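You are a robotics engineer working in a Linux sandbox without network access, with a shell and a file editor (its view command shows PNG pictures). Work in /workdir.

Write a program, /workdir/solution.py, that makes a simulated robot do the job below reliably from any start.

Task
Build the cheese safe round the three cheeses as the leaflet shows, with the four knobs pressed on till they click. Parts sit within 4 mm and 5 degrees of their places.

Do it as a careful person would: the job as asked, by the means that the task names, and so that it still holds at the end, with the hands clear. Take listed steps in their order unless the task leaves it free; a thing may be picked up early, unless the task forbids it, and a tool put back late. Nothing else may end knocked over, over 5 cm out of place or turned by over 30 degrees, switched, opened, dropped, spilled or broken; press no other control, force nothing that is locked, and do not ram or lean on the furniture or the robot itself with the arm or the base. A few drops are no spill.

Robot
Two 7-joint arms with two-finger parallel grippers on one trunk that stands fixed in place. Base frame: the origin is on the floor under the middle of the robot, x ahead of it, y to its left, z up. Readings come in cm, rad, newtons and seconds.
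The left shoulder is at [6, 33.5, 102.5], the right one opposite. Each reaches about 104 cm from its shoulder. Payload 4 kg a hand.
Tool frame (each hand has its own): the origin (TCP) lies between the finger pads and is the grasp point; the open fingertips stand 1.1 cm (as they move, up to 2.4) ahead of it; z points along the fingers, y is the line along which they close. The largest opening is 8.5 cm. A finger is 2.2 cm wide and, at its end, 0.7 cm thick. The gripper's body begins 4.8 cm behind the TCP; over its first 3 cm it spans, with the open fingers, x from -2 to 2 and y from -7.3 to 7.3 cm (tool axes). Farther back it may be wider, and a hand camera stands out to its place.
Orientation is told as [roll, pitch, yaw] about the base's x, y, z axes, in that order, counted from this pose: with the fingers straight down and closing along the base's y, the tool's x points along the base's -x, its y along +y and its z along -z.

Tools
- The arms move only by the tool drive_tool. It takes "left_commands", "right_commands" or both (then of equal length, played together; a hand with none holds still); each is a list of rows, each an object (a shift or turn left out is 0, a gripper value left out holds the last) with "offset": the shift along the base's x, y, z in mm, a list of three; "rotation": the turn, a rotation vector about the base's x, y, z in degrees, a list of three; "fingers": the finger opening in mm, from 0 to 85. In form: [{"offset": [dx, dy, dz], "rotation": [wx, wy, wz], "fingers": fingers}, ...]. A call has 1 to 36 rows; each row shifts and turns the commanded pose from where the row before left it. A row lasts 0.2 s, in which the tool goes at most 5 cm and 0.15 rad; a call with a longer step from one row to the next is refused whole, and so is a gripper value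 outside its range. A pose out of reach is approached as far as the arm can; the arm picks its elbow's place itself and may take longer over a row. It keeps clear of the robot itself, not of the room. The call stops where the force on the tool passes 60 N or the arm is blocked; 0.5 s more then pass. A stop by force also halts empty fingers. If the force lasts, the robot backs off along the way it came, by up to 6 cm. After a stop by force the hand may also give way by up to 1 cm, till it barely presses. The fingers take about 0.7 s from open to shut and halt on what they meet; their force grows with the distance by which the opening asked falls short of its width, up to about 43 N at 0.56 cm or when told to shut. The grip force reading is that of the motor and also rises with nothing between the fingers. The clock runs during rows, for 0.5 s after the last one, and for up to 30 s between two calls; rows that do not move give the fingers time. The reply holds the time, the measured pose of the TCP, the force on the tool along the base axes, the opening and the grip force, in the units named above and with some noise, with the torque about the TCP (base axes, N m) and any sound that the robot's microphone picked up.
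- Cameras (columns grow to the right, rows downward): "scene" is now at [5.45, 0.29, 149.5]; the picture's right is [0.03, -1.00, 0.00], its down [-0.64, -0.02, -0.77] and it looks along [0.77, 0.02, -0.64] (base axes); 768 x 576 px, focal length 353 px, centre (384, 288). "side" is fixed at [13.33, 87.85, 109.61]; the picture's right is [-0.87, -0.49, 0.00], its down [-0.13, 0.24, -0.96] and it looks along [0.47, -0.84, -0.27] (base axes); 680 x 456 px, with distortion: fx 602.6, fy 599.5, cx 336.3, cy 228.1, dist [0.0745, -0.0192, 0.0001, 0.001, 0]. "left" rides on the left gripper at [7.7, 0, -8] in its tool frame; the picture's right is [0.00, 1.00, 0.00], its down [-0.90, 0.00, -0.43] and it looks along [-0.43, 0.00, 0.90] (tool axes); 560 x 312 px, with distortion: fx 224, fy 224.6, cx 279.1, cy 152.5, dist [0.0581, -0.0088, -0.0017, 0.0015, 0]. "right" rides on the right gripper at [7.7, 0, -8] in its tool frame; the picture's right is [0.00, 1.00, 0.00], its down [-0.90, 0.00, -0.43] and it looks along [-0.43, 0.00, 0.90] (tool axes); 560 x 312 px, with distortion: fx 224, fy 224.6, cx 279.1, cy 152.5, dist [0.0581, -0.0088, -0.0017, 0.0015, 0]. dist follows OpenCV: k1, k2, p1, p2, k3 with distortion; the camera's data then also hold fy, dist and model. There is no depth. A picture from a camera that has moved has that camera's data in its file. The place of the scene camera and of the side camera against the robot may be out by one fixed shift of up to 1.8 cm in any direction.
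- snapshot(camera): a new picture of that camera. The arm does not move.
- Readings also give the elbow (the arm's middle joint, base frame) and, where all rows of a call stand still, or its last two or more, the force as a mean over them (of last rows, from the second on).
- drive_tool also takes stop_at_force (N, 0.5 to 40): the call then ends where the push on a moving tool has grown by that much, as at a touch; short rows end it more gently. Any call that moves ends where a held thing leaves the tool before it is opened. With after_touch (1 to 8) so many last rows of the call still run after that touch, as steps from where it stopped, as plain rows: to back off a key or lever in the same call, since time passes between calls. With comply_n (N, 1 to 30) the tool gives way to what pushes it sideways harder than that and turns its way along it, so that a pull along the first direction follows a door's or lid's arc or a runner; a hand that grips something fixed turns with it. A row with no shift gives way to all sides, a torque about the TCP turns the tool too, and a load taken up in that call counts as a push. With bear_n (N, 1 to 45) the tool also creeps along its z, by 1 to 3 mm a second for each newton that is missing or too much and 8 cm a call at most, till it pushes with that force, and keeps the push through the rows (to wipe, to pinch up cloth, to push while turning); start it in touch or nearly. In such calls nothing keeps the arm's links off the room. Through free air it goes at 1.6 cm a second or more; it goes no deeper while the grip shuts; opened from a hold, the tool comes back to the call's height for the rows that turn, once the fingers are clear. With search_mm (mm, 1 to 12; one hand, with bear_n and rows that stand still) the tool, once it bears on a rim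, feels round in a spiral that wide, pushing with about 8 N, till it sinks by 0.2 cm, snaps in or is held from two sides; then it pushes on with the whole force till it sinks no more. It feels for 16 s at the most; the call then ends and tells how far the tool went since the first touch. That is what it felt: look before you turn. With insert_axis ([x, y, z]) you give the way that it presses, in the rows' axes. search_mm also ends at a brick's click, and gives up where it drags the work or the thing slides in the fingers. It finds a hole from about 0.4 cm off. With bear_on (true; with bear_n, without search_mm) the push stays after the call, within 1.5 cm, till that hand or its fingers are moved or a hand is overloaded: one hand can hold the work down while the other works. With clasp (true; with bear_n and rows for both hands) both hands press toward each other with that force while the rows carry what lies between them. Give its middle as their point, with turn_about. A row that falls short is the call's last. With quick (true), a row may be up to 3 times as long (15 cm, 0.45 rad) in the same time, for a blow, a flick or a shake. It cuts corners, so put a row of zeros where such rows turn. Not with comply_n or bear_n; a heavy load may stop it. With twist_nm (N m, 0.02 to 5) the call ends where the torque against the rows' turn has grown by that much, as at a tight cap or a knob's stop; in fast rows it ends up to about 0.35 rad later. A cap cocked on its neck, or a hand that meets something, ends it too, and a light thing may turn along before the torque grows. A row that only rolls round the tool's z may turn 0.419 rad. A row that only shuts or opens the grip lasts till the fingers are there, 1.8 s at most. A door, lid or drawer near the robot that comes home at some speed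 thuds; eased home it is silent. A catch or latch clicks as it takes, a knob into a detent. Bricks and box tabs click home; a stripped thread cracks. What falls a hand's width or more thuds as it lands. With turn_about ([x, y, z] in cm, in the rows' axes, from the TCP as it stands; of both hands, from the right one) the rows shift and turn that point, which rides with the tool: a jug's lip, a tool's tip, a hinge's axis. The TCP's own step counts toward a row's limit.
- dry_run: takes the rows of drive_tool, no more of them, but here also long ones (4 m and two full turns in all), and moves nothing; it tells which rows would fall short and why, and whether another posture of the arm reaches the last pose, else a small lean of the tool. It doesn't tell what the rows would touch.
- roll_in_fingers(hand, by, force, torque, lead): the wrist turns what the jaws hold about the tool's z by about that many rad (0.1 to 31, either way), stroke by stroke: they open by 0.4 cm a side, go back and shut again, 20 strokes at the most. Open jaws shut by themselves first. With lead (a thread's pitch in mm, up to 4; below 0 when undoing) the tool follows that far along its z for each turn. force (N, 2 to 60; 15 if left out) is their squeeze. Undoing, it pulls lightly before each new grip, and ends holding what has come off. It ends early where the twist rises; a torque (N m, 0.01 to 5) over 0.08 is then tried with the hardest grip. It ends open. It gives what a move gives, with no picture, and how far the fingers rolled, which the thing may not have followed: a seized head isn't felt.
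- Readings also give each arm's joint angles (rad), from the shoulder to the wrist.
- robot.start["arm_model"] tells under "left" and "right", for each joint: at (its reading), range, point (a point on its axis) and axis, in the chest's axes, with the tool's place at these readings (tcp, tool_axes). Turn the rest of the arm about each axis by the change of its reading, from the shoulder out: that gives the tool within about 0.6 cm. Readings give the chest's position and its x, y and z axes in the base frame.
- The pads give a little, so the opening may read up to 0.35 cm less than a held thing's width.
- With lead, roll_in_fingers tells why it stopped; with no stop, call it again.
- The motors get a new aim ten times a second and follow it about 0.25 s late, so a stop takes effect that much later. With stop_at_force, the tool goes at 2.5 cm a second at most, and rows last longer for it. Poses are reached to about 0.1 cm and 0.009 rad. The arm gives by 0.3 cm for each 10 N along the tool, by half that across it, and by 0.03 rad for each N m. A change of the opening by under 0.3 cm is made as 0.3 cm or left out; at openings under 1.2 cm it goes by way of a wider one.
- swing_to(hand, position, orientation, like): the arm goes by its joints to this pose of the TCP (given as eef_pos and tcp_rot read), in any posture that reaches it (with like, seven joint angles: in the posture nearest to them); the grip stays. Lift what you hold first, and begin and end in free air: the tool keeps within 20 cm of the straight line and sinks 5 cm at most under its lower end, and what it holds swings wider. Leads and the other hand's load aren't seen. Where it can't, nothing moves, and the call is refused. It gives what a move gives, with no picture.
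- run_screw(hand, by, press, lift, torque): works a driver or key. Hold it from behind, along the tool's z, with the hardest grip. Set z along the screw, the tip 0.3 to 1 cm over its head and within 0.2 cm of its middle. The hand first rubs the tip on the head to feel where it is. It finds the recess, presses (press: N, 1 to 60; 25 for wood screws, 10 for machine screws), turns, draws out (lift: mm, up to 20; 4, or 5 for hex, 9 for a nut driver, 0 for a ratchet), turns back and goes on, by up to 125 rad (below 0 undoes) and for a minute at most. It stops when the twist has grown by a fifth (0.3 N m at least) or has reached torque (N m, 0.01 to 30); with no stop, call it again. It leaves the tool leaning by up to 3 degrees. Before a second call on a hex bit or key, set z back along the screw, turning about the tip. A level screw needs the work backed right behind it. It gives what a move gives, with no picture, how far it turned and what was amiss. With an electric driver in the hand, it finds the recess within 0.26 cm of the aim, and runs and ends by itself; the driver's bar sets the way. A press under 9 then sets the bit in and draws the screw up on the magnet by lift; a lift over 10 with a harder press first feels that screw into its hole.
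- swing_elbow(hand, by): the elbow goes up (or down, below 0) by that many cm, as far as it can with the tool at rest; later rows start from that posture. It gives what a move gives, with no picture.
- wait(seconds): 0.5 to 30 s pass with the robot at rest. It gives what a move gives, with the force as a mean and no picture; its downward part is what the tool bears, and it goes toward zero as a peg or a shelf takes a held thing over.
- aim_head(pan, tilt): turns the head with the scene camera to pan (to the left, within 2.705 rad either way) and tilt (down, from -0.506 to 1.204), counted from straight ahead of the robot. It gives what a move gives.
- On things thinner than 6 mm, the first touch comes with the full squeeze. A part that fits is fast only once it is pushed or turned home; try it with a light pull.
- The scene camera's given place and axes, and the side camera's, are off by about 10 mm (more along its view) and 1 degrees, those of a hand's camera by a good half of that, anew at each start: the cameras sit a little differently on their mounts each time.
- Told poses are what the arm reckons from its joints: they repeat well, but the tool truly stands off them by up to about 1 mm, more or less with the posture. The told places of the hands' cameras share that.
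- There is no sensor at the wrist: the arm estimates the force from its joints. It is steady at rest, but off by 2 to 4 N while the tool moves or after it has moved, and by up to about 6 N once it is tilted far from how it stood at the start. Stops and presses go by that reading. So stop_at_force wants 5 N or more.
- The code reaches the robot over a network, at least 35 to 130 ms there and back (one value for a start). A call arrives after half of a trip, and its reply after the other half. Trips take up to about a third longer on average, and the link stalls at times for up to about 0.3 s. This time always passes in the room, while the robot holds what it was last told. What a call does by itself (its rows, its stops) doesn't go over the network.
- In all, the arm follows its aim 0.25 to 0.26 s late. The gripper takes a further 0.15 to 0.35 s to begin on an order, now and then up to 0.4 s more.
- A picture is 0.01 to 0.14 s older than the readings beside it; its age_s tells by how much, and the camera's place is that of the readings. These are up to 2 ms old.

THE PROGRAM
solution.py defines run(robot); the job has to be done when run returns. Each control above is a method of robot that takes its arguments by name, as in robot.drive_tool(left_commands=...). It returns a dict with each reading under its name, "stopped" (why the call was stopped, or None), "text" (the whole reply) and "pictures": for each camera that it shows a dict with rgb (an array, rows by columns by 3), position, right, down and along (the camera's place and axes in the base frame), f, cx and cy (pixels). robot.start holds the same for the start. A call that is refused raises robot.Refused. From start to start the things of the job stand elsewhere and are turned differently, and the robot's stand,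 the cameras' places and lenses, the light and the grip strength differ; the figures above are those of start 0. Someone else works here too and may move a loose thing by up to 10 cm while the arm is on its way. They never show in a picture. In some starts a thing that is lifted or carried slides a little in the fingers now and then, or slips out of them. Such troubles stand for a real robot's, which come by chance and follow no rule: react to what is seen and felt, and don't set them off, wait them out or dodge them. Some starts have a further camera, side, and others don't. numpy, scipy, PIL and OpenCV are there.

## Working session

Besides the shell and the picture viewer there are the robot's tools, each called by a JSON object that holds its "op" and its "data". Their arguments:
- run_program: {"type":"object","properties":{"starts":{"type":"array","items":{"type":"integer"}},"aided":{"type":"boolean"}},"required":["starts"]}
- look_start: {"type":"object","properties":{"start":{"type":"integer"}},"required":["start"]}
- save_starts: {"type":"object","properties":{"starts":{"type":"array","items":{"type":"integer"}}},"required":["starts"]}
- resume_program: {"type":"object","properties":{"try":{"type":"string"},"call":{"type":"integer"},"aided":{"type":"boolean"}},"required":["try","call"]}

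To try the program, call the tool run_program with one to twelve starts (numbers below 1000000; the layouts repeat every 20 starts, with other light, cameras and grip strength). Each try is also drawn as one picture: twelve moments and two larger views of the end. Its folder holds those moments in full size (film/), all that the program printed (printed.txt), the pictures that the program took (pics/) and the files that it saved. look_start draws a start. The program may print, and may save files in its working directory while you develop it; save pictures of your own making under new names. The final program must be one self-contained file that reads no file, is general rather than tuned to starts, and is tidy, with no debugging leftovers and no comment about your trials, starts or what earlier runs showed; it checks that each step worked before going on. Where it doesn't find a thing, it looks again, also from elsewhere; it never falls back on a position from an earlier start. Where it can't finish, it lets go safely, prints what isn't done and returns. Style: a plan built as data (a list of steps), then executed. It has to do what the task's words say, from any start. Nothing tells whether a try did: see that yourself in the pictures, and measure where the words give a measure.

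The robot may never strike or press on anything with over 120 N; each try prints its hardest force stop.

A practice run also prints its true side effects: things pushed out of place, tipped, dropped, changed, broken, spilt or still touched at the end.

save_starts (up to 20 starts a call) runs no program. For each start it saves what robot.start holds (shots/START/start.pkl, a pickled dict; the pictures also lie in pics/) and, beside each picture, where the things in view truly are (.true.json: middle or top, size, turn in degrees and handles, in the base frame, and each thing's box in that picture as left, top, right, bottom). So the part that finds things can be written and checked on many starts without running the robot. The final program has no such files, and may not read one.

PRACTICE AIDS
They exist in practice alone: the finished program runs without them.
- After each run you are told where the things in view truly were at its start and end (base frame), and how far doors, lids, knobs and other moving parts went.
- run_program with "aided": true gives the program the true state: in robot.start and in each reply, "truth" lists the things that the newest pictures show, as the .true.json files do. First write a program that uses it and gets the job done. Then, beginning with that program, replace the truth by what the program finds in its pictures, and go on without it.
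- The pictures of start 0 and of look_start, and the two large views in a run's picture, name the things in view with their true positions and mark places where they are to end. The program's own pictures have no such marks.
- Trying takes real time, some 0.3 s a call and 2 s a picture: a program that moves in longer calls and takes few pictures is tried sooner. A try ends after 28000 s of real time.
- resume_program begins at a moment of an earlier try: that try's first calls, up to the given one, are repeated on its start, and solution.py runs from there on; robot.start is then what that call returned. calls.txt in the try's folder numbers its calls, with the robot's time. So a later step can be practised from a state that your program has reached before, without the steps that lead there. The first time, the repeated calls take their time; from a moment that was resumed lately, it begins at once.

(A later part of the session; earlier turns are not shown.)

{"op": "run_program", "data": {"starts": [130,600,601,602,603,604,605,606,57,455,9,12]}}

```text
start 130: the program ran to its end; ended at 882 s after 613 calls; force stops 0; side effects: none; picture: runs/060_start130/film.png
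truly, at the start (base frame, cm): cheese safe floor middle [53.7, 5.8, 75.3], turned -88.0 degrees; grooved post middle [44.5, -18.0, 81.4], turned -95.0 degrees; grooved post middle [44.0, -23.1, 81.4], turned -5.0 degrees; grooved post middle [43.5, -28.3, 81.4], turned -95.0 degrees; grooved post middle [43.1, -33.5, 81.4], turned -5.0 degrees; gauze panel middle [49.8, -26.3, 79.3], turned -95.0 degrees; gauze panel middle [53.8, -26.6, 79.3], turned -95.0 degrees; gauze panel middle [57.8, -27.0, 79.3], turned -95.0 degrees; sliding gauze door middle [62.1, -27.4, 81.1], turned -95.0 degrees; small camembert middle [39.0, 45.3, 75.7], turned 0.0 degrees; blue cheese wedge middle [39.0, 37.5, 76.0], turned 0.0 degrees; waxed gouda block middle [39.0, 30.6, 75.7], turned 0.0 degrees; cheese safe roof middle [54.7, 38.0, 76.5], turned -90.0 degrees; brass knob middle [38.3, -17.4, 75.4], turned -95.0 degrees; brass knob middle [37.8, -22.6, 75.4], turned -95.0 degrees; brass knob middle [37.4, -27.8, 75.4], turned -95.0 degrees
truly, at the end (base frame, cm): cheese safe floor middle [53.7, 5.8, 75.3], turned -88.0 degrees; grooved post middle [51.0, 1.8, 83.6], turned -95.0 degrees; grooved post middle [44.0, -23.1, 81.4], turned -5.0 degrees; grooved post middle [43.5, -28.3, 81.4], turned -95.0 degrees; grooved post middle [43.1, -33.5, 81.4], turned -5.0 degrees; gauze panel middle [49.8, -26.3, 79.3], turned -95.0 degrees; gauze panel middle [53.8, -26.6, 79.3], turned -95.0 degrees; gauze panel middle [57.8, -27.0, 79.3], turned -95.0 degrees; sliding gauze door middle [62.1, -27.4, 81.1], turned -95.0 degrees; small camembert middle [39.0, 45.3, 75.7], turned 0.0 degrees; blue cheese wedge middle [39.0, 37.5, 76.0], turned 0.0 degrees; waxed gouda block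 middle [39.0, 30.6, 75.7], turned 0.0 degrees; cheese safe roof middle [54.7, 38.0, 76.5], turned -90.0 degrees; brass knob middle [38.3, -17.4, 75.4], turned -95.0 degrees; brass knob middle [37.8, -22.6, 75.4], turned -95.0 degrees; brass knob middle [37.4, -27.8, 75.4], turned -95.0 degrees
Stopped: the post is not midway between the fingers. Not done: stand the back left post; stand the back right post; stand the front left post; stand the front right post

start 600: the program ran to its end; ended at 4287 s after 3226 calls; force stops 0; side effects: none; picture: runs/060_start600/film.png
truly, at the start (base frame, cm): cheese safe floor middle [67.4, 3.0, 75.3], turned -104.0 degrees; grooved post middle [58.7, -20.6, 81.4], turned -92.0 degrees; grooved post middle [58.5, -25.8, 81.4], turned -2.0 degrees; grooved post middle [58.3, -31.0, 81.4], turned -92.0 degrees; grooved post middle [58.2, -36.2, 81.4], turned -2.0 degrees; gauze panel middle [64.5, -28.6, 79.3], turned -92.0 degrees; gauze panel middle [68.5, -28.7, 79.3], turned -92.0 degrees; gauze panel middle [72.5, -28.9, 79.3], turned -92.0 degrees; sliding gauze door middle [76.8, -29.0, 81.1], turned -92.0 degrees; small camembert middle [57.3, 48.2, 75.7], turned -12.0 degrees; blue cheese wedge middle [55.6, 40.5, 76.0], turned -12.0 degrees; waxed gouda block middle [54.2, 33.8, 75.7], turned -12.0 degrees; cheese safe roof middle [71.1, 37.8, 76.5], turned -102.0 degrees; brass knob middle [52.5, -20.4, 75.4], turned -92.0 degrees; brass knob middle [52.3, -25.6, 75.4], turned -92.0 degrees; brass knob middle [52.1, -30.8, 75.4], turned -92.0 degrees
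truly, at the end (base frame, cm): cheese safe floor middle [51.7, 6.8, 75.3], turned -102.0 degrees; grooved post middle [57.2, -1.7, 81.9], turned -102.0 degrees; grooved post middle [60.3, 12.4, 81.9], turned -12.0 degrees; grooved post middle [43.1, 1.3, 81.9], turned 168.0 degrees; grooved post middle [46.2, 15.4, 81.9], turned 78.0 degrees; gauze panel middle [65.6, -28.6, 79.3], turned -90.0 degrees; gauze panel middle [69.6, -28.6, 79.3], turned -90.0 degrees; gauze panel middle [73.2, -28.6, 79.3], turned -90.0 degrees; sliding gauze door middle [77.6, -28.7, 81.1], turned -90.0 degrees; small camembert middle [57.3, 48.2, 75.7], turned -12.0 degrees; blue cheese wedge middle [55.6, 40.5, 76.0], turned -12.0 degrees; waxed gouda block middle [54.2, 33.8, 75.7], turned -12.0 degrees; cheese safe roof middle [71.1, 37.8, 76.5], turned -102.0 degrees; brass knob middle [53.2, -20.7, 75.4], turned -91.0 degrees; brass knob middle [53.2, -25.9, 75.4], turned -91.0 degrees; brass knob middle [53.1, -31.0, 75.4], turned -91.0 degrees
The cheese safe is built.

start 601: the program ran to its end; ended at 1730 s after 1136 calls; force stops 0; side effects: safe post1 is still touched; picture: runs/060_start601/film.png
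truly, at the start (base frame, cm): cheese safe floor middle [53.8, 2.2, 75.3], turned -65.0 degrees; grooved post middle [44.3, -24.8, 81.4], turned -91.0 degrees; grooved post middle [44.3, -30.0, 81.4], turned -1.0 degrees; grooved post middle [44.2, -35.2, 81.4], turned -91.0 degrees; grooved post middle [44.2, -40.4, 81.4], turned -1.0 degrees; gauze panel middle [50.4, -32.7, 79.3], turned -91.0 degrees; gauze panel middle [54.4, -32.7, 79.3], turned -91.0 degrees; gauze panel middle [58.4, -32.7, 79.3], turned -91.0 degrees; sliding gauze door middle [62.7, -32.8, 81.1], turned -91.0 degrees; small camembert middle [42.5, 41.6, 75.7], turned -4.0 degrees; blue cheese wedge middle [42.0, 33.8, 76.0], turned -4.0 degrees; waxed gouda block middle [41.5, 26.9, 75.7], turned -4.0 degrees; cheese safe roof middle [57.7, 33.3, 76.5], turned -94.0 degrees; brass knob middle [38.1, -24.7, 75.4], turned -91.0 degrees; brass knob middle [38.1, -29.9, 75.4], turned -91.0 degrees; brass knob middle [38.0, -35.1, 75.4], turned -91.0 degrees
truly, at the end (base frame, cm): cheese safe floor middle [52.1, 1.4, 75.3], turned -65.0 degrees; grooved post middle [55.6, 11.1, 81.9], turned 26.0 degrees; grooved post middle [40.7, 8.9, 97.0], turned 115.0 degrees; grooved post middle [61.8, -2.0, 81.9], turned -65.0 degrees; grooved post middle [44.2, -40.4, 81.4], turned -1.0 degrees; gauze panel middle [50.4, -32.7, 79.3], turned -91.0 degrees; gauze panel middle [54.4, -32.7, 79.3], turned -91.0 degrees; gauze panel middle [58.4, -32.7, 79.3], turned -91.0 degrees; sliding gauze door middle [62.7, -32.8, 81.1], turned -91.0 degrees; small camembert middle [42.5, 41.6, 75.7], turned -4.0 degrees; blue cheese wedge middle [42.0, 33.8, 76.0], turned -4.0 degrees; waxed gouda block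 middle [41.5, 26.9, 75.7], turned -4.0 degrees; cheese safe roof middle [57.7, 33.3, 76.5], turned -94.0 degrees; brass knob middle [38.1, -24.7, 75.4], turned -91.0 degrees; brass knob middle [38.1, -29.9, 75.4], turned -91.0 degrees; brass knob middle [38.0, -35.1, 75.4], turned -91.0 degrees
EXC TypeError("unsupported operand type(s) for /: 'list' and 'int'") stand the front left post

start 602: the program ran to its end; ended at 1455 s after 862 calls; force stops 0; side effects: none; picture: runs/060_start602/film.png
truly, at the start (base frame, cm): cheese safe floor middle [62.1, 5.4, 75.3], turned -89.0 degrees; grooved post middle [55.3, -21.0, 81.4], turned -90.0 degrees; grooved post middle [55.3, -26.2, 81.4], turned 0.0 degrees; grooved post middle [55.2, -31.4, 81.4], turned -90.0 degrees; grooved post middle [55.2, -36.6, 81.4], turned 0.0 degrees; gauze panel middle [61.3, -28.8, 79.3], turned -90.0 degrees; gauze panel middle [65.3, -28.8, 79.3], turned -90.0 degrees; gauze panel middle [69.3, -28.9, 79.3], turned -90.0 degrees; sliding gauze door middle [73.6, -28.9, 81.1], turned -90.0 degrees; small camembert middle [48.8, 42.6, 75.7], turned 15.0 degrees; blue cheese wedge middle [50.8, 35.1, 76.0], turned 15.0 degrees; waxed gouda block middle [52.5, 28.4, 75.7], turned 15.0 degrees; cheese safe roof middle [65.8, 39.5, 76.5], turned -75.0 degrees; brass knob middle [49.1, -21.0, 75.4], turned -90.0 degrees; brass knob middle [49.0, -26.2, 75.4], turned -90.0 degrees; brass knob middle [49.0, -31.4, 75.4], turned -90.0 degrees
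truly, at the end (base frame, cm): cheese safe floor middle [53.2, 5.5, 75.3], turned -89.0 degrees; grooved post middle [60.3, 12.8, 81.9], turned 1.0 degrees; grooved post middle [60.5, -1.7, 81.9], turned -89.0 degrees; grooved post middle [58.8, -26.6, 75.5], turned -8.0 degrees; grooved post middle [45.9, 12.6, 81.9], turned 91.0 degrees; gauze panel middle [61.7, -27.8, 79.3], turned -91.0 degrees; gauze panel middle [65.3, -28.0, 79.3], turned -91.0 degrees; gauze panel middle [69.3, -28.1, 79.3], turned -91.0 degrees; sliding gauze door middle [73.9, -28.1, 81.1], turned -91.0 degrees; small camembert middle [48.8, 42.6, 75.7], turned 15.0 degrees; blue cheese wedge middle [50.8, 35.1, 76.0], turned 15.0 degrees; waxed gouda block middle [52.5, 28.4, 75.7], turned 15.0 degrees; cheese safe roof middle [65.8, 39.5, 76.5], turned -75.0 degrees; brass knob middle [49.2, -19.9, 75.4], turned -91.0 degrees; brass knob middle [49.1, -25.1, 75.4], turned -91.0 degrees; brass knob middle [49.0, -30.3, 75.4], turned -91.0 degrees
Stopped: there is no way to take the front right post to its place. Not done: stand the front right post

start 603: the program ran to its end; ended at 412 s after 286 calls; force stops 0; side effects: none; picture: runs/060_start603/film.png
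truly, at the start (base frame, cm): cheese safe floor middle [52.3, -6.6, 75.3], turned -86.0 degrees; grooved post middle [44.6, -28.3, 81.4], turned -79.0 degrees; grooved post middle [45.6, -33.4, 81.4], turned 11.0 degrees; grooved post middle [46.5, -38.6, 81.4], turned -79.0 degrees; grooved post middle [47.5, -43.7, 81.4], turned 11.0 degrees; gauze panel middle [52.0, -34.9, 79.3], turned -79.0 degrees; gauze panel middle [56.0, -34.1, 79.3], turned -79.0 degrees; gauze panel middle [59.9, -33.4, 79.3], turned -79.0 degrees; sliding gauze door middle [64.1, -32.6, 81.1], turned -79.0 degrees; small camembert middle [40.4, 35.5, 75.7], turned -7.0 degrees; blue cheese wedge middle [39.5, 27.7, 76.0], turned -7.0 degrees; waxed gouda block middle [38.7, 20.9, 75.7], turned -7.0 degrees; cheese safe roof middle [55.1, 26.4, 76.5], turned -97.0 degrees; brass knob middle [38.5, -29.5, 75.4], turned -79.0 degrees; brass knob middle [39.5, -34.6, 75.4], turned -79.0 degrees; brass knob middle [40.4, -39.7, 75.4], turned -79.0 degrees
truly, at the end (base frame, cm): cheese safe floor middle [52.3, -6.6, 75.3], turned -86.0 degrees; grooved post middle [60.0, -13.2, 81.9], turned -86.0 degrees; grooved post middle [58.9, 1.2, 81.9], turned 4.0 degrees; grooved post middle [45.7, -14.3, 81.9], turned -176.0 degrees; grooved post middle [44.6, 0.1, 81.9], turned 95.0 degrees; gauze panel middle [52.0, -34.9, 79.3], turned -79.0 degrees; gauze panel middle [56.0, -34.1, 79.3], turned -79.0 degrees; gauze panel middle [59.9, -33.4, 79.3], turned -79.0 degrees; sliding gauze door middle [64.2, -32.6, 81.1], turned -79.0 degrees; small camembert middle [40.4, 35.5, 75.7], turned -7.0 degrees; blue cheese wedge middle [39.5, 27.7, 76.0], turned -7.0 degrees; waxed gouda block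 middle [38.7, 20.9, 75.7], turned -7.0 degrees; cheese safe roof middle [55.1, 26.4, 76.5], turned -97.0 degrees; brass knob middle [38.5, -29.5, 75.4], turned -79.0 degrees; brass knob middle [39.5, -34.6, 75.4], turned -79.0 degrees; brass knob middle [40.4, -39.7, 75.4], turned -79.0 degrees
The cheese safe is built.

start 604: the program ran to its end; ended at 1066 s after 751 calls; force stops 0; side effects: none; picture: runs/060_start604/film.png
truly, at the start (base frame, cm): cheese safe floor middle [68.9, -6.2, 75.3], turned -88.0 degrees; grooved post middle [59.1, -27.3, 81.4], turned -97.0 degrees; grooved post middle [58.5, -32.5, 81.4], turned -7.0 degrees; grooved post middle [57.9, -37.6, 81.4], turned -97.0 degrees; grooved post middle [57.3, -42.8, 81.4], turned -7.0 degrees; gauze panel middle [64.2, -35.8, 79.3], turned -97.0 degrees; gauze panel middle [68.2, -36.2, 79.3], turned -97.0 degrees; gauze panel middle [72.2, -36.7, 79.3], turned -97.0 degrees; sliding gauze door middle [76.4, -37.2, 81.1], turned -97.0 degrees; small camembert middle [58.0, 35.5, 75.7], turned -19.0 degrees; blue cheese wedge middle [55.5, 28.1, 76.0], turned -19.0 degrees; waxed gouda block middle [53.3, 21.5, 75.7], turned -19.0 degrees; cheese safe roof middle [70.5, 23.5, 76.5], turned -109.0 degrees; brass knob middle [52.9, -26.6, 75.4], turned -97.0 degrees; brass knob middle [52.3, -31.8, 75.4], turned -97.0 degrees; brass knob middle [51.7, -36.9, 75.4], turned -97.0 degrees
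truly, at the end (base frame, cm): cheese safe floor middle [60.9, -6.3, 75.3], turned -88.0 degrees; grooved post middle [67.9, 1.1, 81.9], turned 1.0 degrees; grooved post middle [68.4, -13.3, 81.9], turned -89.0 degrees; grooved post middle [54.0, -13.8, 81.9], turned -178.0 degrees; grooved post middle [53.6, 0.7, 81.9], turned 92.0 degrees; gauze panel middle [64.2, -35.8, 79.3], turned -97.0 degrees; gauze panel middle [68.2, -36.2, 79.3], turned -97.0 degrees; gauze panel middle [72.2, -36.7, 79.3], turned -97.0 degrees; sliding gauze door middle [76.5, -37.2, 81.1], turned -97.0 degrees; small camembert middle [58.0, 35.5, 75.7], turned -19.0 degrees; blue cheese wedge middle [55.5, 28.1, 76.0], turned -19.0 degrees; waxed gouda block middle [53.3, 21.5, 75.7], turned -19.0 degrees; cheese safe roof middle [70.5, 23.5, 76.5], turned -109.0 degrees; brass knob middle [52.9, -26.6, 75.4], turned -97.0 degrees; brass knob middle [52.3, -31.8, 75.4], turned -97.0 degrees; brass knob middle [51.7, -36.9, 75.4], turned -97.0 degrees
The cheese safe is built.

start 605: the program ran to its end; ended at 798 s after 520 calls; force stops 0; side effects: none; picture: runs/060_start605/film.png
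truly, at the start (base frame, cm): cheese safe floor middle [48.5, -1.0, 75.3], turned -94.0 degrees; grooved post middle [39.1, -23.6, 81.4], turned -80.0 degrees; grooved post middle [40.0, -28.8, 81.4], turned 10.0 degrees; grooved post middle [40.9, -33.9, 81.4], turned -80.0 degrees; grooved post middle [41.8, -39.0, 81.4], turned 10.0 degrees; gauze panel middle [46.5, -30.3, 79.3], turned -80.0 degrees; gauze panel middle [50.4, -29.6, 79.3], turned -80.0 degrees; gauze panel middle [54.3, -28.9, 79.3], turned -80.0 degrees; sliding gauze door middle [58.6, -28.1, 81.1], turned -80.0 degrees; small camembert middle [35.4, 39.6, 75.7], turned -10.0 degrees; blue cheese wedge middle [34.0, 31.9, 76.0], turned -10.0 degrees; waxed gouda block middle [32.8, 25.1, 75.7], turned -10.0 degrees; cheese safe roof middle [49.5, 29.7, 76.5], turned -100.0 degrees; brass knob middle [33.0, -24.7, 75.4], turned -80.0 degrees; brass knob middle [33.9, -29.8, 75.4], turned -80.0 degrees; brass knob middle [34.8, -35.0, 75.4], turned -80.0 degrees
truly, at the end (base frame, cm): cheese safe floor middle [48.5, -1.0, 75.3], turned -94.0 degrees; grooved post middle [55.1, -8.7, 81.9], turned -94.0 degrees; grooved post middle [56.2, 5.7, 81.9], turned -4.0 degrees; grooved post middle [41.8, 6.8, 81.9], turned 86.0 degrees; grooved post middle [40.8, -7.6, 81.9], turned 175.0 degrees; gauze panel middle [46.5, -30.3, 79.3], turned -80.0 degrees; gauze panel middle [50.4, -29.6, 79.3], turned -80.0 degrees; gauze panel middle [54.3, -28.9, 79.3], turned -80.0 degrees; sliding gauze door middle [58.6, -28.1, 81.1], turned -80.0 degrees; small camembert middle [35.4, 39.6, 75.7], turned -10.0 degrees; blue cheese wedge middle [34.0, 31.9, 76.0], turned -10.0 degrees; waxed gouda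 block middle [32.8, 25.1, 75.7], turned -10.0 degrees; cheese safe roof middle [49.5, 29.7, 76.5], turned -100.0 degrees; brass knob middle [33.0, -24.7, 75.4], turned -80.0 degrees; brass knob middle [33.9, -29.8, 75.4], turned -80.0 degrees; brass knob middle [34.8, -35.0, 75.4], turned -80.0 degrees
The cheese safe is built.

start 606: the program ran to its end; ended at 656 s after 416 calls; force stops 0; side effects: none; picture: runs/060_start606/film.png
truly, at the start (base frame, cm): cheese safe floor middle [52.8, -7.8, 75.3], turned -82.0 degrees; grooved post middle [44.0, -37.8, 81.4], turned -72.0 degrees; grooved post middle [45.6, -42.8, 81.4], turned 18.0 degrees; grooved post middle [47.2, -47.7, 81.4], turned -72.0 degrees; grooved post middle [48.8, -52.7, 81.4], turned 18.0 degrees; gauze panel middle [52.2, -43.4, 79.3], turned -72.0 degrees; gauze panel middle [56.0, -42.2, 79.3], turned -72.0 degrees; gauze panel middle [59.8, -40.9, 79.3], turned -72.0 degrees; sliding gauze door middle [63.9, -39.6, 81.1], turned -72.0 degrees; small camembert middle [41.9, 27.9, 75.7], turned -3.0 degrees; blue cheese wedge middle [41.5, 20.1, 76.0], turned -3.0 degrees; waxed gouda block middle [41.1, 13.2, 75.7], turned -3.0 degrees; cheese safe roof middle [57.2, 19.7, 76.5], turned -93.0 degrees; brass knob middle [38.1, -39.7, 75.4], turned -72.0 degrees; brass knob middle [39.7, -44.7, 75.4], turned -72.0 degrees; brass knob middle [41.3, -49.6, 75.4], turned -72.0 degrees
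truly, at the end (base frame, cm): cheese safe floor middle [52.8, -7.8, 75.3], turned -82.0 degrees; grooved post middle [60.9, -14.0, 81.9], turned -82.0 degrees; grooved post middle [58.9, 0.3, 81.9], turned 7.0 degrees; grooved post middle [46.6, -15.9, 81.9], turned -172.0 degrees; grooved post middle [44.7, -1.6, 81.9], turned 98.0 degrees; gauze panel middle [52.2, -43.4, 79.3], turned -72.0 degrees; gauze panel middle [56.0, -42.2, 79.3], turned -72.0 degrees; gauze panel middle [59.8, -40.9, 79.3], turned -72.0 degrees; sliding gauze door middle [63.9, -39.6, 81.1], turned -72.0 degrees; small camembert middle [41.9, 27.9, 75.7], turned -3.0 degrees; blue cheese wedge middle [41.5, 20.1, 76.0], turned -3.0 degrees; waxed gouda block middle [41.1, 13.2, 75.7], turned -3.0 degrees; cheese safe roof middle [57.2, 19.7, 76.5], turned -93.0 degrees; brass knob middle [38.1, -39.7, 75.4], turned -72.0 degrees; brass knob middle [39.7, -44.7, 75.4], turned -72.0 degrees; brass knob middle [41.3, -49.6, 75.4], turned -72.0 degrees
The cheese safe is built.

start 57: the program ran to its end; ended at 1087 s after 678 calls; force stops 0; side effects: none; picture: runs/060_start57/film.png
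truly, at the start (base frame, cm): cheese safe floor middle [48.8, -9.3, 75.3], turned -112.0 degrees; grooved post middle [39.5, -31.7, 81.4], turned -96.0 degrees; grooved post middle [38.9, -36.9, 81.4], turned -6.0 degrees; grooved post middle [38.3, -42.0, 81.4], turned -96.0 degrees; grooved post middle [37.8, -47.2, 81.4], turned -6.0 degrees; gauze panel middle [44.7, -40.1, 79.3], turned -96.0 degrees; gauze panel middle [48.7, -40.5, 79.3], turned -96.0 degrees; gauze panel middle [52.6, -41.0, 79.3], turned -96.0 degrees; sliding gauze door middle [56.9, -41.4, 81.1], turned -96.0 degrees; small camembert middle [33.4, 27.9, 75.7], turned -3.0 degrees; blue cheese wedge middle [33.0, 20.1, 76.0], turned -3.0 degrees; waxed gouda block middle [32.6, 13.2, 75.7], turned -3.0 degrees; cheese safe roof middle [48.7, 19.7, 76.5], turned -93.0 degrees; brass knob middle [33.3, -31.0, 75.4], turned -96.0 degrees; brass knob middle [32.7, -36.2, 75.4], turned -96.0 degrees; brass knob middle [32.2, -41.4, 75.4], turned -96.0 degrees
truly, at the end (base frame, cm): cheese safe floor middle [48.8, -9.3, 75.3], turned -112.0 degrees; grooved post middle [52.8, -18.8, 81.9], turned -112.0 degrees; grooved post middle [58.2, -5.4, 81.9], turned -22.0 degrees; grooved post middle [39.4, -13.3, 81.9], turned 158.0 degrees; grooved post middle [44.8, 0.0, 81.9], turned 68.0 degrees; gauze panel middle [44.7, -40.1, 79.3], turned -96.0 degrees; gauze panel middle [48.7, -40.5, 79.3], turned -96.0 degrees; gauze panel middle [52.6, -41.0, 79.3], turned -96.0 degrees; sliding gauze door middle [56.9, -41.4, 81.1], turned -96.0 degrees; small camembert middle [33.4, 27.9, 75.7], turned -3.0 degrees; blue cheese wedge middle [33.0, 20.1, 76.0], turned -3.0 degrees; waxed gouda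 block middle [32.6, 13.2, 75.7], turned -3.0 degrees; cheese safe roof middle [48.7, 19.7, 76.5], turned -93.0 degrees; brass knob middle [33.3, -31.0, 75.4], turned -96.0 degrees; brass knob middle [32.7, -36.2, 75.4], turned -96.0 degrees; brass knob middle [32.2, -41.4, 75.4], turned -96.0 degrees
The cheese safe is built.

start 455: the program ran to its end; ended at 758 s after 502 calls; force stops 0; side effects: none; picture: runs/060_start455/film.png
truly, at the start (base frame, cm): cheese safe floor middle [62.3, 3.0, 75.3], turned -102.0 degrees; grooved post middle [55.9, -19.1, 81.4], turned -101.0 degrees; grooved post middle [54.9, -24.2, 81.4], turned -11.0 degrees; grooved post middle [53.9, -29.3, 81.4], turned -101.0 degrees; grooved post middle [52.9, -34.4, 81.4], turned -11.0 degrees; gauze panel middle [60.3, -27.9, 79.3], turned -101.0 degrees; gauze panel middle [64.3, -28.6, 79.3], turned -101.0 degrees; gauze panel middle [68.2, -29.4, 79.3], turned -101.0 degrees; sliding gauze door middle [72.4, -30.2, 81.1], turned -101.0 degrees; small camembert middle [52.2, 44.9, 75.7], turned -14.0 degrees; blue cheese wedge middle [50.3, 37.4, 76.0], turned -14.0 degrees; waxed gouda block middle [48.6, 30.7, 75.7], turned -14.0 degrees; cheese safe roof middle [65.6, 33.9, 76.5], turned -104.0 degrees; brass knob middle [49.8, -17.9, 75.4], turned -101.0 degrees; brass knob middle [48.8, -23.0, 75.4], turned -101.0 degrees; brass knob middle [47.8, -28.1, 75.4], turned -101.0 degrees
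truly, at the end (base frame, cm): cheese safe floor middle [41.9, 15.3, 75.3], turned -106.0 degrees; grooved post middle [46.9, 6.5, 81.9], turned -106.0 degrees; grooved post middle [50.7, 20.4, 81.9], turned -16.0 degrees; grooved post middle [36.9, 24.2, 81.9], turned 75.0 degrees; grooved post middle [33.0, 10.3, 81.9], turned 164.0 degrees; gauze panel middle [60.3, -27.9, 79.3], turned -101.0 degrees; gauze panel middle [64.3, -28.6, 79.3], turned -101.0 degrees; gauze panel middle [68.2, -29.4, 79.3], turned -101.0 degrees; sliding gauze door middle [72.4, -30.2, 81.1], turned -101.0 degrees; small camembert middle [52.2, 44.9, 75.7], turned -14.0 degrees; blue cheese wedge middle [50.3, 37.4, 76.0], turned -14.0 degrees; waxed gouda block middle [48.6, 30.7, 75.7], turned -14.0 degrees; cheese safe roof middle [65.6, 33.9, 76.5], turned -104.0 degrees; brass knob middle [49.8, -17.9, 75.4], turned -101.0 degrees; brass knob middle [48.8, -23.0, 75.4], turned -101.0 degrees; brass knob middle [47.8, -28.1, 75.4], turned -101.0 degrees
The cheese safe is built.

start 9: the program ran to its end; ended at 1301 s after 870 calls; force stops 0; side effects: none; picture: runs/060_start9/film.png
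truly, at the start (base frame, cm): cheese safe floor middle [53.9, -5.0, 75.3], turned -91.0 degrees; grooved post middle [45.0, -29.6, 81.4], turned -97.0 degrees; grooved post middle [44.4, -34.7, 81.4], turned -7.0 degrees; grooved post middle [43.8, -39.9, 81.4], turned -97.0 degrees; grooved post middle [43.2, -45.1, 81.4], turned -7.0 degrees; gauze panel middle [50.2, -38.0, 79.3], turned -97.0 degrees; gauze panel middle [54.1, -38.5, 79.3], turned -97.0 degrees; gauze panel middle [58.1, -39.0, 79.3], turned -97.0 degrees; sliding gauze door middle [62.4, -39.5, 81.1], turned -97.0 degrees; small camembert middle [42.2, 36.2, 75.7], turned -10.0 degrees; blue cheese wedge middle [40.8, 28.5, 76.0], turned -10.0 degrees; waxed gouda block middle [39.6, 21.7, 75.7], turned -10.0 degrees; cheese safe roof middle [56.4, 26.2, 76.5], turned -100.0 degrees; brass knob middle [38.9, -28.8, 75.4], turned -97.0 degrees; brass knob middle [38.3, -34.0, 75.4], turned -97.0 degrees; brass knob middle [37.7, -39.2, 75.4], turned -97.0 degrees
truly, at the end (base frame, cm): cheese safe floor middle [53.9, -5.0, 75.3], turned -91.0 degrees; grooved post middle [60.9, -12.4, 81.9], turned -91.0 degrees; grooved post middle [46.9, 2.4, 81.9], turned 89.0 degrees; grooved post middle [61.3, 2.0, 81.9], turned -1.0 degrees; grooved post middle [46.5, -12.1, 81.9], turned 178.0 degrees; gauze panel middle [50.2, -38.0, 79.3], turned -97.0 degrees; gauze panel middle [54.1, -38.5, 79.3], turned -97.0 degrees; gauze panel middle [58.1, -39.0, 79.3], turned -97.0 degrees; sliding gauze door middle [62.4, -39.5, 81.1], turned -97.0 degrees; small camembert middle [42.2, 36.2, 75.7], turned -10.0 degrees; blue cheese wedge middle [40.8, 28.5, 76.0], turned -10.0 degrees; waxed gouda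 block middle [39.6, 21.7, 75.7], turned -10.0 degrees; cheese safe roof middle [56.4, 26.2, 76.5], turned -100.0 degrees; brass knob middle [38.9, -28.8, 75.4], turned -97.0 degrees; brass knob middle [38.3, -34.0, 75.4], turned -97.0 degrees; brass knob middle [37.7, -39.2, 75.4], turned -97.0 degrees
The cheese safe is built.

start 12: the program ran to its end; ended at 437 s after 304 calls; force stops 0; side effects: none; picture: runs/060_start12/film.png
truly, at the start (base frame, cm): cheese safe floor middle [54.1, 5.4, 75.3], turned -97.0 degrees; grooved post middle [47.1, -16.1, 81.4], turned -102.0 degrees; grooved post middle [46.0, -21.2, 81.4], turned -12.0 degrees; grooved post middle [44.9, -26.2, 81.4], turned -102.0 degrees; grooved post middle [43.8, -31.3, 81.4], turned -12.0 degrees; gauze panel middle [51.4, -25.0, 79.3], turned -102.0 degrees; gauze panel middle [55.3, -25.8, 79.3], turned -102.0 degrees; gauze panel middle [59.2, -26.7, 79.3], turned -102.0 degrees; sliding gauze door middle [63.4, -27.6, 81.1], turned -102.0 degrees; small camembert middle [39.7, 43.1, 75.7], turned -4.0 degrees; blue cheese wedge middle [39.1, 35.3, 76.0], turned -4.0 degrees; waxed gouda block middle [38.6, 28.4, 75.7], turned -4.0 degrees; cheese safe roof middle [54.8, 34.6, 76.5], turned -94.0 degrees; brass knob middle [41.0, -14.8, 75.4], turned -102.0 degrees; brass knob middle [39.9, -19.9, 75.4], turned -102.0 degrees; brass knob middle [38.8, -24.9, 75.4], turned -102.0 degrees
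truly, at the end (base frame, cm): cheese safe floor middle [54.1, 5.4, 75.3], turned -97.0 degrees; grooved post middle [60.4, -2.6, 81.9], turned -97.0 degrees; grooved post middle [69.7, 9.0, 76.2], turned 173.0 degrees; grooved post middle [44.9, -26.2, 81.4], turned -102.0 degrees; grooved post middle [62.1, 11.7, 81.9], turned -7.0 degrees; gauze panel middle [51.4, -25.0, 79.3], turned -102.0 degrees; gauze panel middle [55.3, -25.8, 79.3], turned -102.0 degrees; gauze panel middle [59.2, -26.7, 79.3], turned -102.0 degrees; sliding gauze door middle [63.4, -27.6, 81.1], turned -102.0 degrees; small camembert middle [39.7, 43.1, 75.7], turned -4.0 degrees; blue cheese wedge middle [39.1, 35.3, 76.0], turned -4.0 degrees; waxed gouda block middle [38.6, 28.4, 75.7], turned -4.0 degrees; cheese safe roof middle [54.8, 34.6, 76.5], turned -94.0 degrees; brass knob middle [41.0, -14.8, 75.4], turned -102.0 degrees; brass knob middle [39.9, -19.9, 75.4], turned -102.0 degrees; brass knob middle [38.8, -24.9, 75.4], turned -102.0 degrees
Stopped: the post is not between the fingers. Not done: stand the front left post; stand the front right post
```

```bash
cd /workdir; f(){ echo "#### $1"; sed -n '/INJECT/,$p' runs/060_start$1/log.txt | grep -v "recognise\|hints\|stock\|  held\| held \| safe \|settle\|squeeze\|swing\|'by'" | cut -c1-${3:-170} | head -${2:-50}; }; f 130 48; f 12 40; grep -A25 Traceback runs/060_start601/log.txt | tail -22
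```

```text
#### 130
  INJECT 0.75 (51.00 2.01 103.13 y85.1 t20.0)
    #138 t232 r 32.0 [51.02, 2.0, 103.1] F [1.2, -1.6, -0.5] w 3.25 0.1  {'heard': 'thud'}
  TROUBLE Trouble('injected drop')
  SLIP back left post tool (51.01 2.00 103.10 y85.0 t19.9) picked (44.41 -17.98 74.31 y-94.5 t0.3)
  TRUTH []
== stand the back left post  (call 145, 393 s real)
  choose (44.41 -17.98 74.31 y-94.5 t0.3) r pick h-95 lean 20 pitch 0 -> h2 cost 4.2 seat
  p30 near post NONE 0.42 0.42 0.41 0.31 0.29
  p36 twoview [-0.00 -0.01 0.34 | -0.5 10.1 -0.2] 0.26 (53.20 1.53 74.41 y177.4 t5.0) last 0.14
  p41 twoview [0.19 -0.04 0.56 | 0.4 12.1 -0.0] 0.77 (43.12 -34.46 74.12 y84.7 t9.4) last 0.72
  p45 twoview [0.57 0.73 0.05 | -9.9 11.2 -0.7] 0.74 (44.38 -22.58 73.81 y-95.2 t4.3) last 0.73
  p49 twoview [0.35 -0.13 0.24 | -4.9 14.5 1.0] 0.73 (42.87 -29.01 73.75 y84.9 t3.2) last 0.88
  p53 twoview [0.19 -0.04 0.18 | -0.2 10.0 -0.4] 0.71 (43.22 -37.25 73.03 y84.4 t5.9) last 0.71
  p57 twoview [0.39 -0.04 0.51 | -0.1 16.3 -0.1] 0.84 (43.32 -34.28 73.95 y85.0 t5.1) last 0.67
  p61 twoview [0.15 -0.05 0.81 | 6.0 15.4 0.5] 0.79 (42.89 -29.16 75.03 y84.9 t8.9) last 0.88
  p65 twoview [0.51 -0.06 0.31 | -9.3 13.9 -5.4] 0.76 (44.30 -22.78 73.66 y-95.2 t6.1) last 0.67
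  p68 twoview [0.07 0.02 0.06 | 0.1 12.5 -0.4] 0.36 (32.95 -24.81 73.87 y-95.2 t11.0) last 0.29
  p72 twoview [0.41 -0.30 1.09 | -2.7 5.1 -1.8] 0.35 (32.86 -28.85 74.49 y84.8 t3.4) last 0.63
    #369 t520 r {'hand': 'right', 'position': [np.float64(37.94), np.float64(-42.03), np.float64(107.99)], 'like': [0, 0.3, 0, 1.5, 0, 1.35, 0], 'orientation': [np.float6
  p75 twoview [-0.61 0.04 0.95 | -6.7 14.4 -0.5] 0.81 (44.36 -22.70 74.53 y-95.0 t5.4) last 0.76
  p79 twoview [-1.06 0.03 2.46 | 0.1 18.5 -0.2] 0.29 (49.26 -1.33 77.19 y64.3 t10.4) last 0.16
  p83 twoview [1.05 -0.27 0.91 | 11.3 12.2 1.3] 0.44 (65.30 -29.07 74.72 y84.6 t4.4) last 0.56
  p88 twoview [0.07 -0.35 0.31 | -3.8 8.6 -8.5] 0.65 (43.20 -22.55 73.64 y-94.2 t8.2) last 0.78
  p92 twoview [-0.05 -0.27 1.52 | -7.1 16.0 0.3] 0.72 (42.97 -34.10 74.96 y84.9 t15.0) last 0.79
  p96 twoview [-0.25 -0.04 1.78 | 0.5 24.3 -0.4] 0.28 (45.61 -32.50 76.35 y175.1 t10.0) last 0.21
  p97 LYING []
  choose (51.02 1.56 74.49 y-92.4 t1.2) r pick h-92 lean 20 pitch 0 -> h2 cost 4.2 seat
  p110 near post [-0.57 0.05 0.01 | 0.0 0.0 -1.6] 0.57 (50.94 2.00 74.50 y-94.0 t0.3)
    #551 t810 r {'stop_at_force': 12} [50.97, 2.25, 85.68] F [1.1, -0.6, -0.6] w 4.05 0.0  
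  p111 twoview [0.15 0.00 1.67 | 0.1 -0.2 -0.8] 0.66 (50.94 1.81 76.17 y-94.8 t0.1) last 0.61
  TROUBLE Trouble('the post is not midway between the fingers')
== stand the back left post  (call 558, 1076 s real)
  choose (50.94 1.81 76.17 y-94.8 t0.1) r pick h-95 lean 20 pitch 0 -> h2 cost 4.5 seat
  p112 near post [-0.35 -0.02 -1.59 | 0.0 0.0 2.9] 0.63 (50.65 1.90 74.59 y-91.8 t2.3)
    #564 t826 r {'stop_at_force': 12} [50.95, 2.36, 85.77] F [1.2, -0.9, 0.0] w 4.05 0.0  
  p113 twoview [0.38 -0.01 2.02 | 1.8 1.3 -3.3] 0.82 (50.93 1.74 76.60 y-95.1 t0.2) last 0.77
  TROUBLE Trouble('the post is not midway between the fingers')
== stand the back left post  (call 571, 1084 s real)
  choose (50.93 1.74 76.60 y-95.1 t0.2) r pick h-95 lean 20 pitch 0 -> h2 cost 4.5 seat
  p114 near post [0.18 -0.01 -2.13 | 0.0 0.0 4.1] 0.63 (50.78 1.96 74.48 y-91.0 t2.3)
    #577 t840 r {'stop_at_force': 12} [50.91, 1.82, 85.52] F [1.5, 0.4, 0.8] w 3.95 0.0  
  p115 twoview [0.09 0.03 0.14 | -0.1 0.5 -0.0] 0.51 (50.79 1.96 74.62 y-91.0 t2.8) last 0.34
  TROUBLE Trouble('the post is not between the fingers')
== stand the back left post  (call 584, 1092 s real)
  choose (50.78 1.96 74.48 y-91.0 t2.3) r pick h-91 lean 20 pitch 0 -> h2 cost 4.2 seat
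  p116 near post [-0.46 0.07 0.08 | 0.0 0.0 0.3] 0.57 (50.91 1.89 74.56 y-90.7 t1.0)
    #590 t856 r {'stop_at_force': 12} [51.07, 2.28, 85.64] F [0.7, -0.3, 0.4] w 4.0 0.0  
  p117 twoview [0.26 -0.04 2.08 | 0.5 0.7 -4.3] 0.80 (50.95 1.76 76.63 y-95.0 t0.2) last 0.81
#### 12
  INJECT 1.0 (61.89 9.76 103.00 y-97.0 t20.2)
    #138 t234 r 32.0 [61.9, 9.87, 103.0] F [0.0, 0.6, -3.9] w 3.19 0.0  {'heard': 'thud'}
  TROUBLE Trouble('injected drop')
  SLIP back left post tool (61.90 9.86 103.00 y-97.0 t20.2) picked (45.90 -21.10 74.40 y-12.3 t0.2)
  TRUTH []
== stand the back left post  (call 145, 413 s real)
  choose (45.90 -21.10 74.40 y-12.3 t0.2) r pick h78 lean 20 pitch 0 -> h83 cost 4.1 seat
  p30 near post [0.11 -1.60 -0.04 | 0.0 0.0 90.4] 0.57 (46.10 -22.88 74.37 y78.1 t2.5)
  choose (43.57 -31.36 74.33 y-12.7 t0.5) r pick h77 lean 20 pitch 0 -> h83 cost 4.1 seat
  p31 near post [0.04 0.10 -0.03 | 0.0 0.0 1.1] 0.84 (43.71 -31.26 74.30 y-11.6 t0.2)
    #155 t257 r {'stop_at_force': 12} [43.64, -31.56, 85.47] F [2.2, 0.4, 0.2] w 4.03 0.1  
  p32 twoview [0.02 -0.02 0.06 | 0.2 0.1 -0.7] 0.83 (43.71 -31.25 74.37 y-12.3 t0.1) last 0.88
    #177 t282 r {'stop_at_force': 8.0} [62.03, 11.41, 87.37] F [0.9, -1.8, -0.8] w 2.2 39.8  
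    #178 t284 r {'stop_at_force': 8.0} [61.96, 11.47, 86.23] F [0.6, -2.3, 2.5] w 2.2 39.5  
  p35 inspect [-0.01 -0.00 0.05 | 0.0 0.0 -0.8] 0.83
== stand the back right post  (call 184, 457 s real)
  choose (46.95 -15.93 74.26 y-101.6 t0.2) r pick h-12 lean 0 pitch 0 -> h-7 cost 0.0 seat
  p36 near post [0.08 -0.01 0.07 | 0.0 0.0 -0.5] 0.86 (46.91 -16.03 74.33 y-102.0 t0.3)
    #191 t305 r {'stop_at_force': 12} [47.03, -16.04, 85.23] F [3.6, 0.9, -1.2] w 4.03 0.0  
  p37 twoview [-0.01 0.03 0.13 | -0.0 0.0 0.1] 0.83 (46.95 -16.02 74.46 y-101.9 t0.3) last 0.86
    #215 t330 r {'stop_at_force': 8.0} [60.49, -2.58, 86.85] F [-1.6, -3.3, -1.5] w 2.2 39.0  
    #216 t332 r {'stop_at_force': 8.0} [60.44, -2.61, 85.73] F [-0.3, -1.6, 1.7] w 2.2 39.7  
  p40 inspect [0.02 -0.07 -0.06 | 0.0 0.0 0.6] 0.72
== stand the front left post  (call 222, 502 s real)
  choose (46.10 -22.88 74.37 y78.1 t2.5) r pick h78 lean 0 pitch 0 -> h83 cost 0.0 seat
  p41 near post [-0.17 -0.03 -0.04 | 0.0 0.0 -0.3] 0.62 (46.12 -22.89 74.33 y77.8 t2.4)
    #229 t350 r {'stop_at_force': 12} [45.68, -22.83, 85.03] F [3.1, 0.0, -1.1] w 4.0 0.1  
  p42 twoview [-0.20 -0.03 -0.38 | 0.1 -0.8 0.2] 0.47 (46.12 -22.95 73.94 y78.0 t2.6) last 0.27
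  TROUBLE Trouble('the post is not between the fingers')
== stand the front left post  (call 236, 515 s real)
  choose (46.12 -22.89 74.33 y77.8 t2.4) r pick h78 lean 0 pitch 0 -> h83 cost 0.0 seat
  p43 near post [-0.06 -0.01 0.02 | 0.0 0.0 0.2] 0.60 (46.11 -22.86 74.35 y78.0 t2.4)
    #242 t365 r {'stop_at_force': 12} [45.62, -22.95, 85.08] F [2.7, -1.2, -1.3] w 4.0 0.0  
  p44 twoview [-0.29 -0.02 -0.40 | 0.1 -1.3 -0.3] 0.48 (46.10 -22.91 73.96 y77.7 t3.1) last 0.33
  TROUBLE Trouble('the post is not between the fingers')
== stand the front left post  (call 249, 527 s real)
  choose (46.11 -22.86 74.35 y78.0 t2.4) r pick h78 lean 0 pitch 0 -> h83 cost 0.0 seat
  p45 near post [0.07 -0.01 -0.03 | 0.0 0.0 -0.4] 0.61 (46.10 -22.88 74.31 y77.6 t2.2)
    #255 t380 r {'stop_at_force': 12} [45.72, -22.84, 85.07] F [2.7, -1.0, 0.8] w 4.0 0.1  
  p46 twoview [-0.40 -0.03 -1.00 | -0.2 -0.7 0.4] 0.52 (46.09 -23.16 73.32 y78.0 t2.6) last 0.30
  File "solution.py", line 2072, in run
    trouble = carry_out(job, step)
  File "solution.py", line 2062, in carry_out
    step.action(job, *step.arguments)
    ~~~~~~~~~~~^^^^^^^^^^^^^^^^^^^^^^
  File "solution.py", line 2196, in act
    try: return getattr(Job,st.action.__name__)(job,*a)
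                ~~~~~~~~~~~~~~~~~~~~~~~~~~~~~~~^^^^^^^^
  File "solution.py", line 1922, in build_in
    self.put_in(grasp)
    ~~~~~~~~~~~^^^^^^^
  File "solution.py", line 1866, in put_in
    self.line_up(grasp)
    ~~~~~~~~~~~~^^^^^^^
  File "solution.py", line 1825, in line_up
    steady = self.see_safe(self.look_past(grasp), radius) and apart(before, self.floor) < 0.8
                           ~~~~~~~~~~~~~~^^^^^^^
  File "solution.py", line 1801, in look_past
    in_hand = grasp.seen_in(views)
  File "solution.py", line 2121, in g
    _ST['fits']=[]; r=f(self,*a,**k); after(self,r,*a,**k); return r
                      ~^^^^^^^^^^^^^
```

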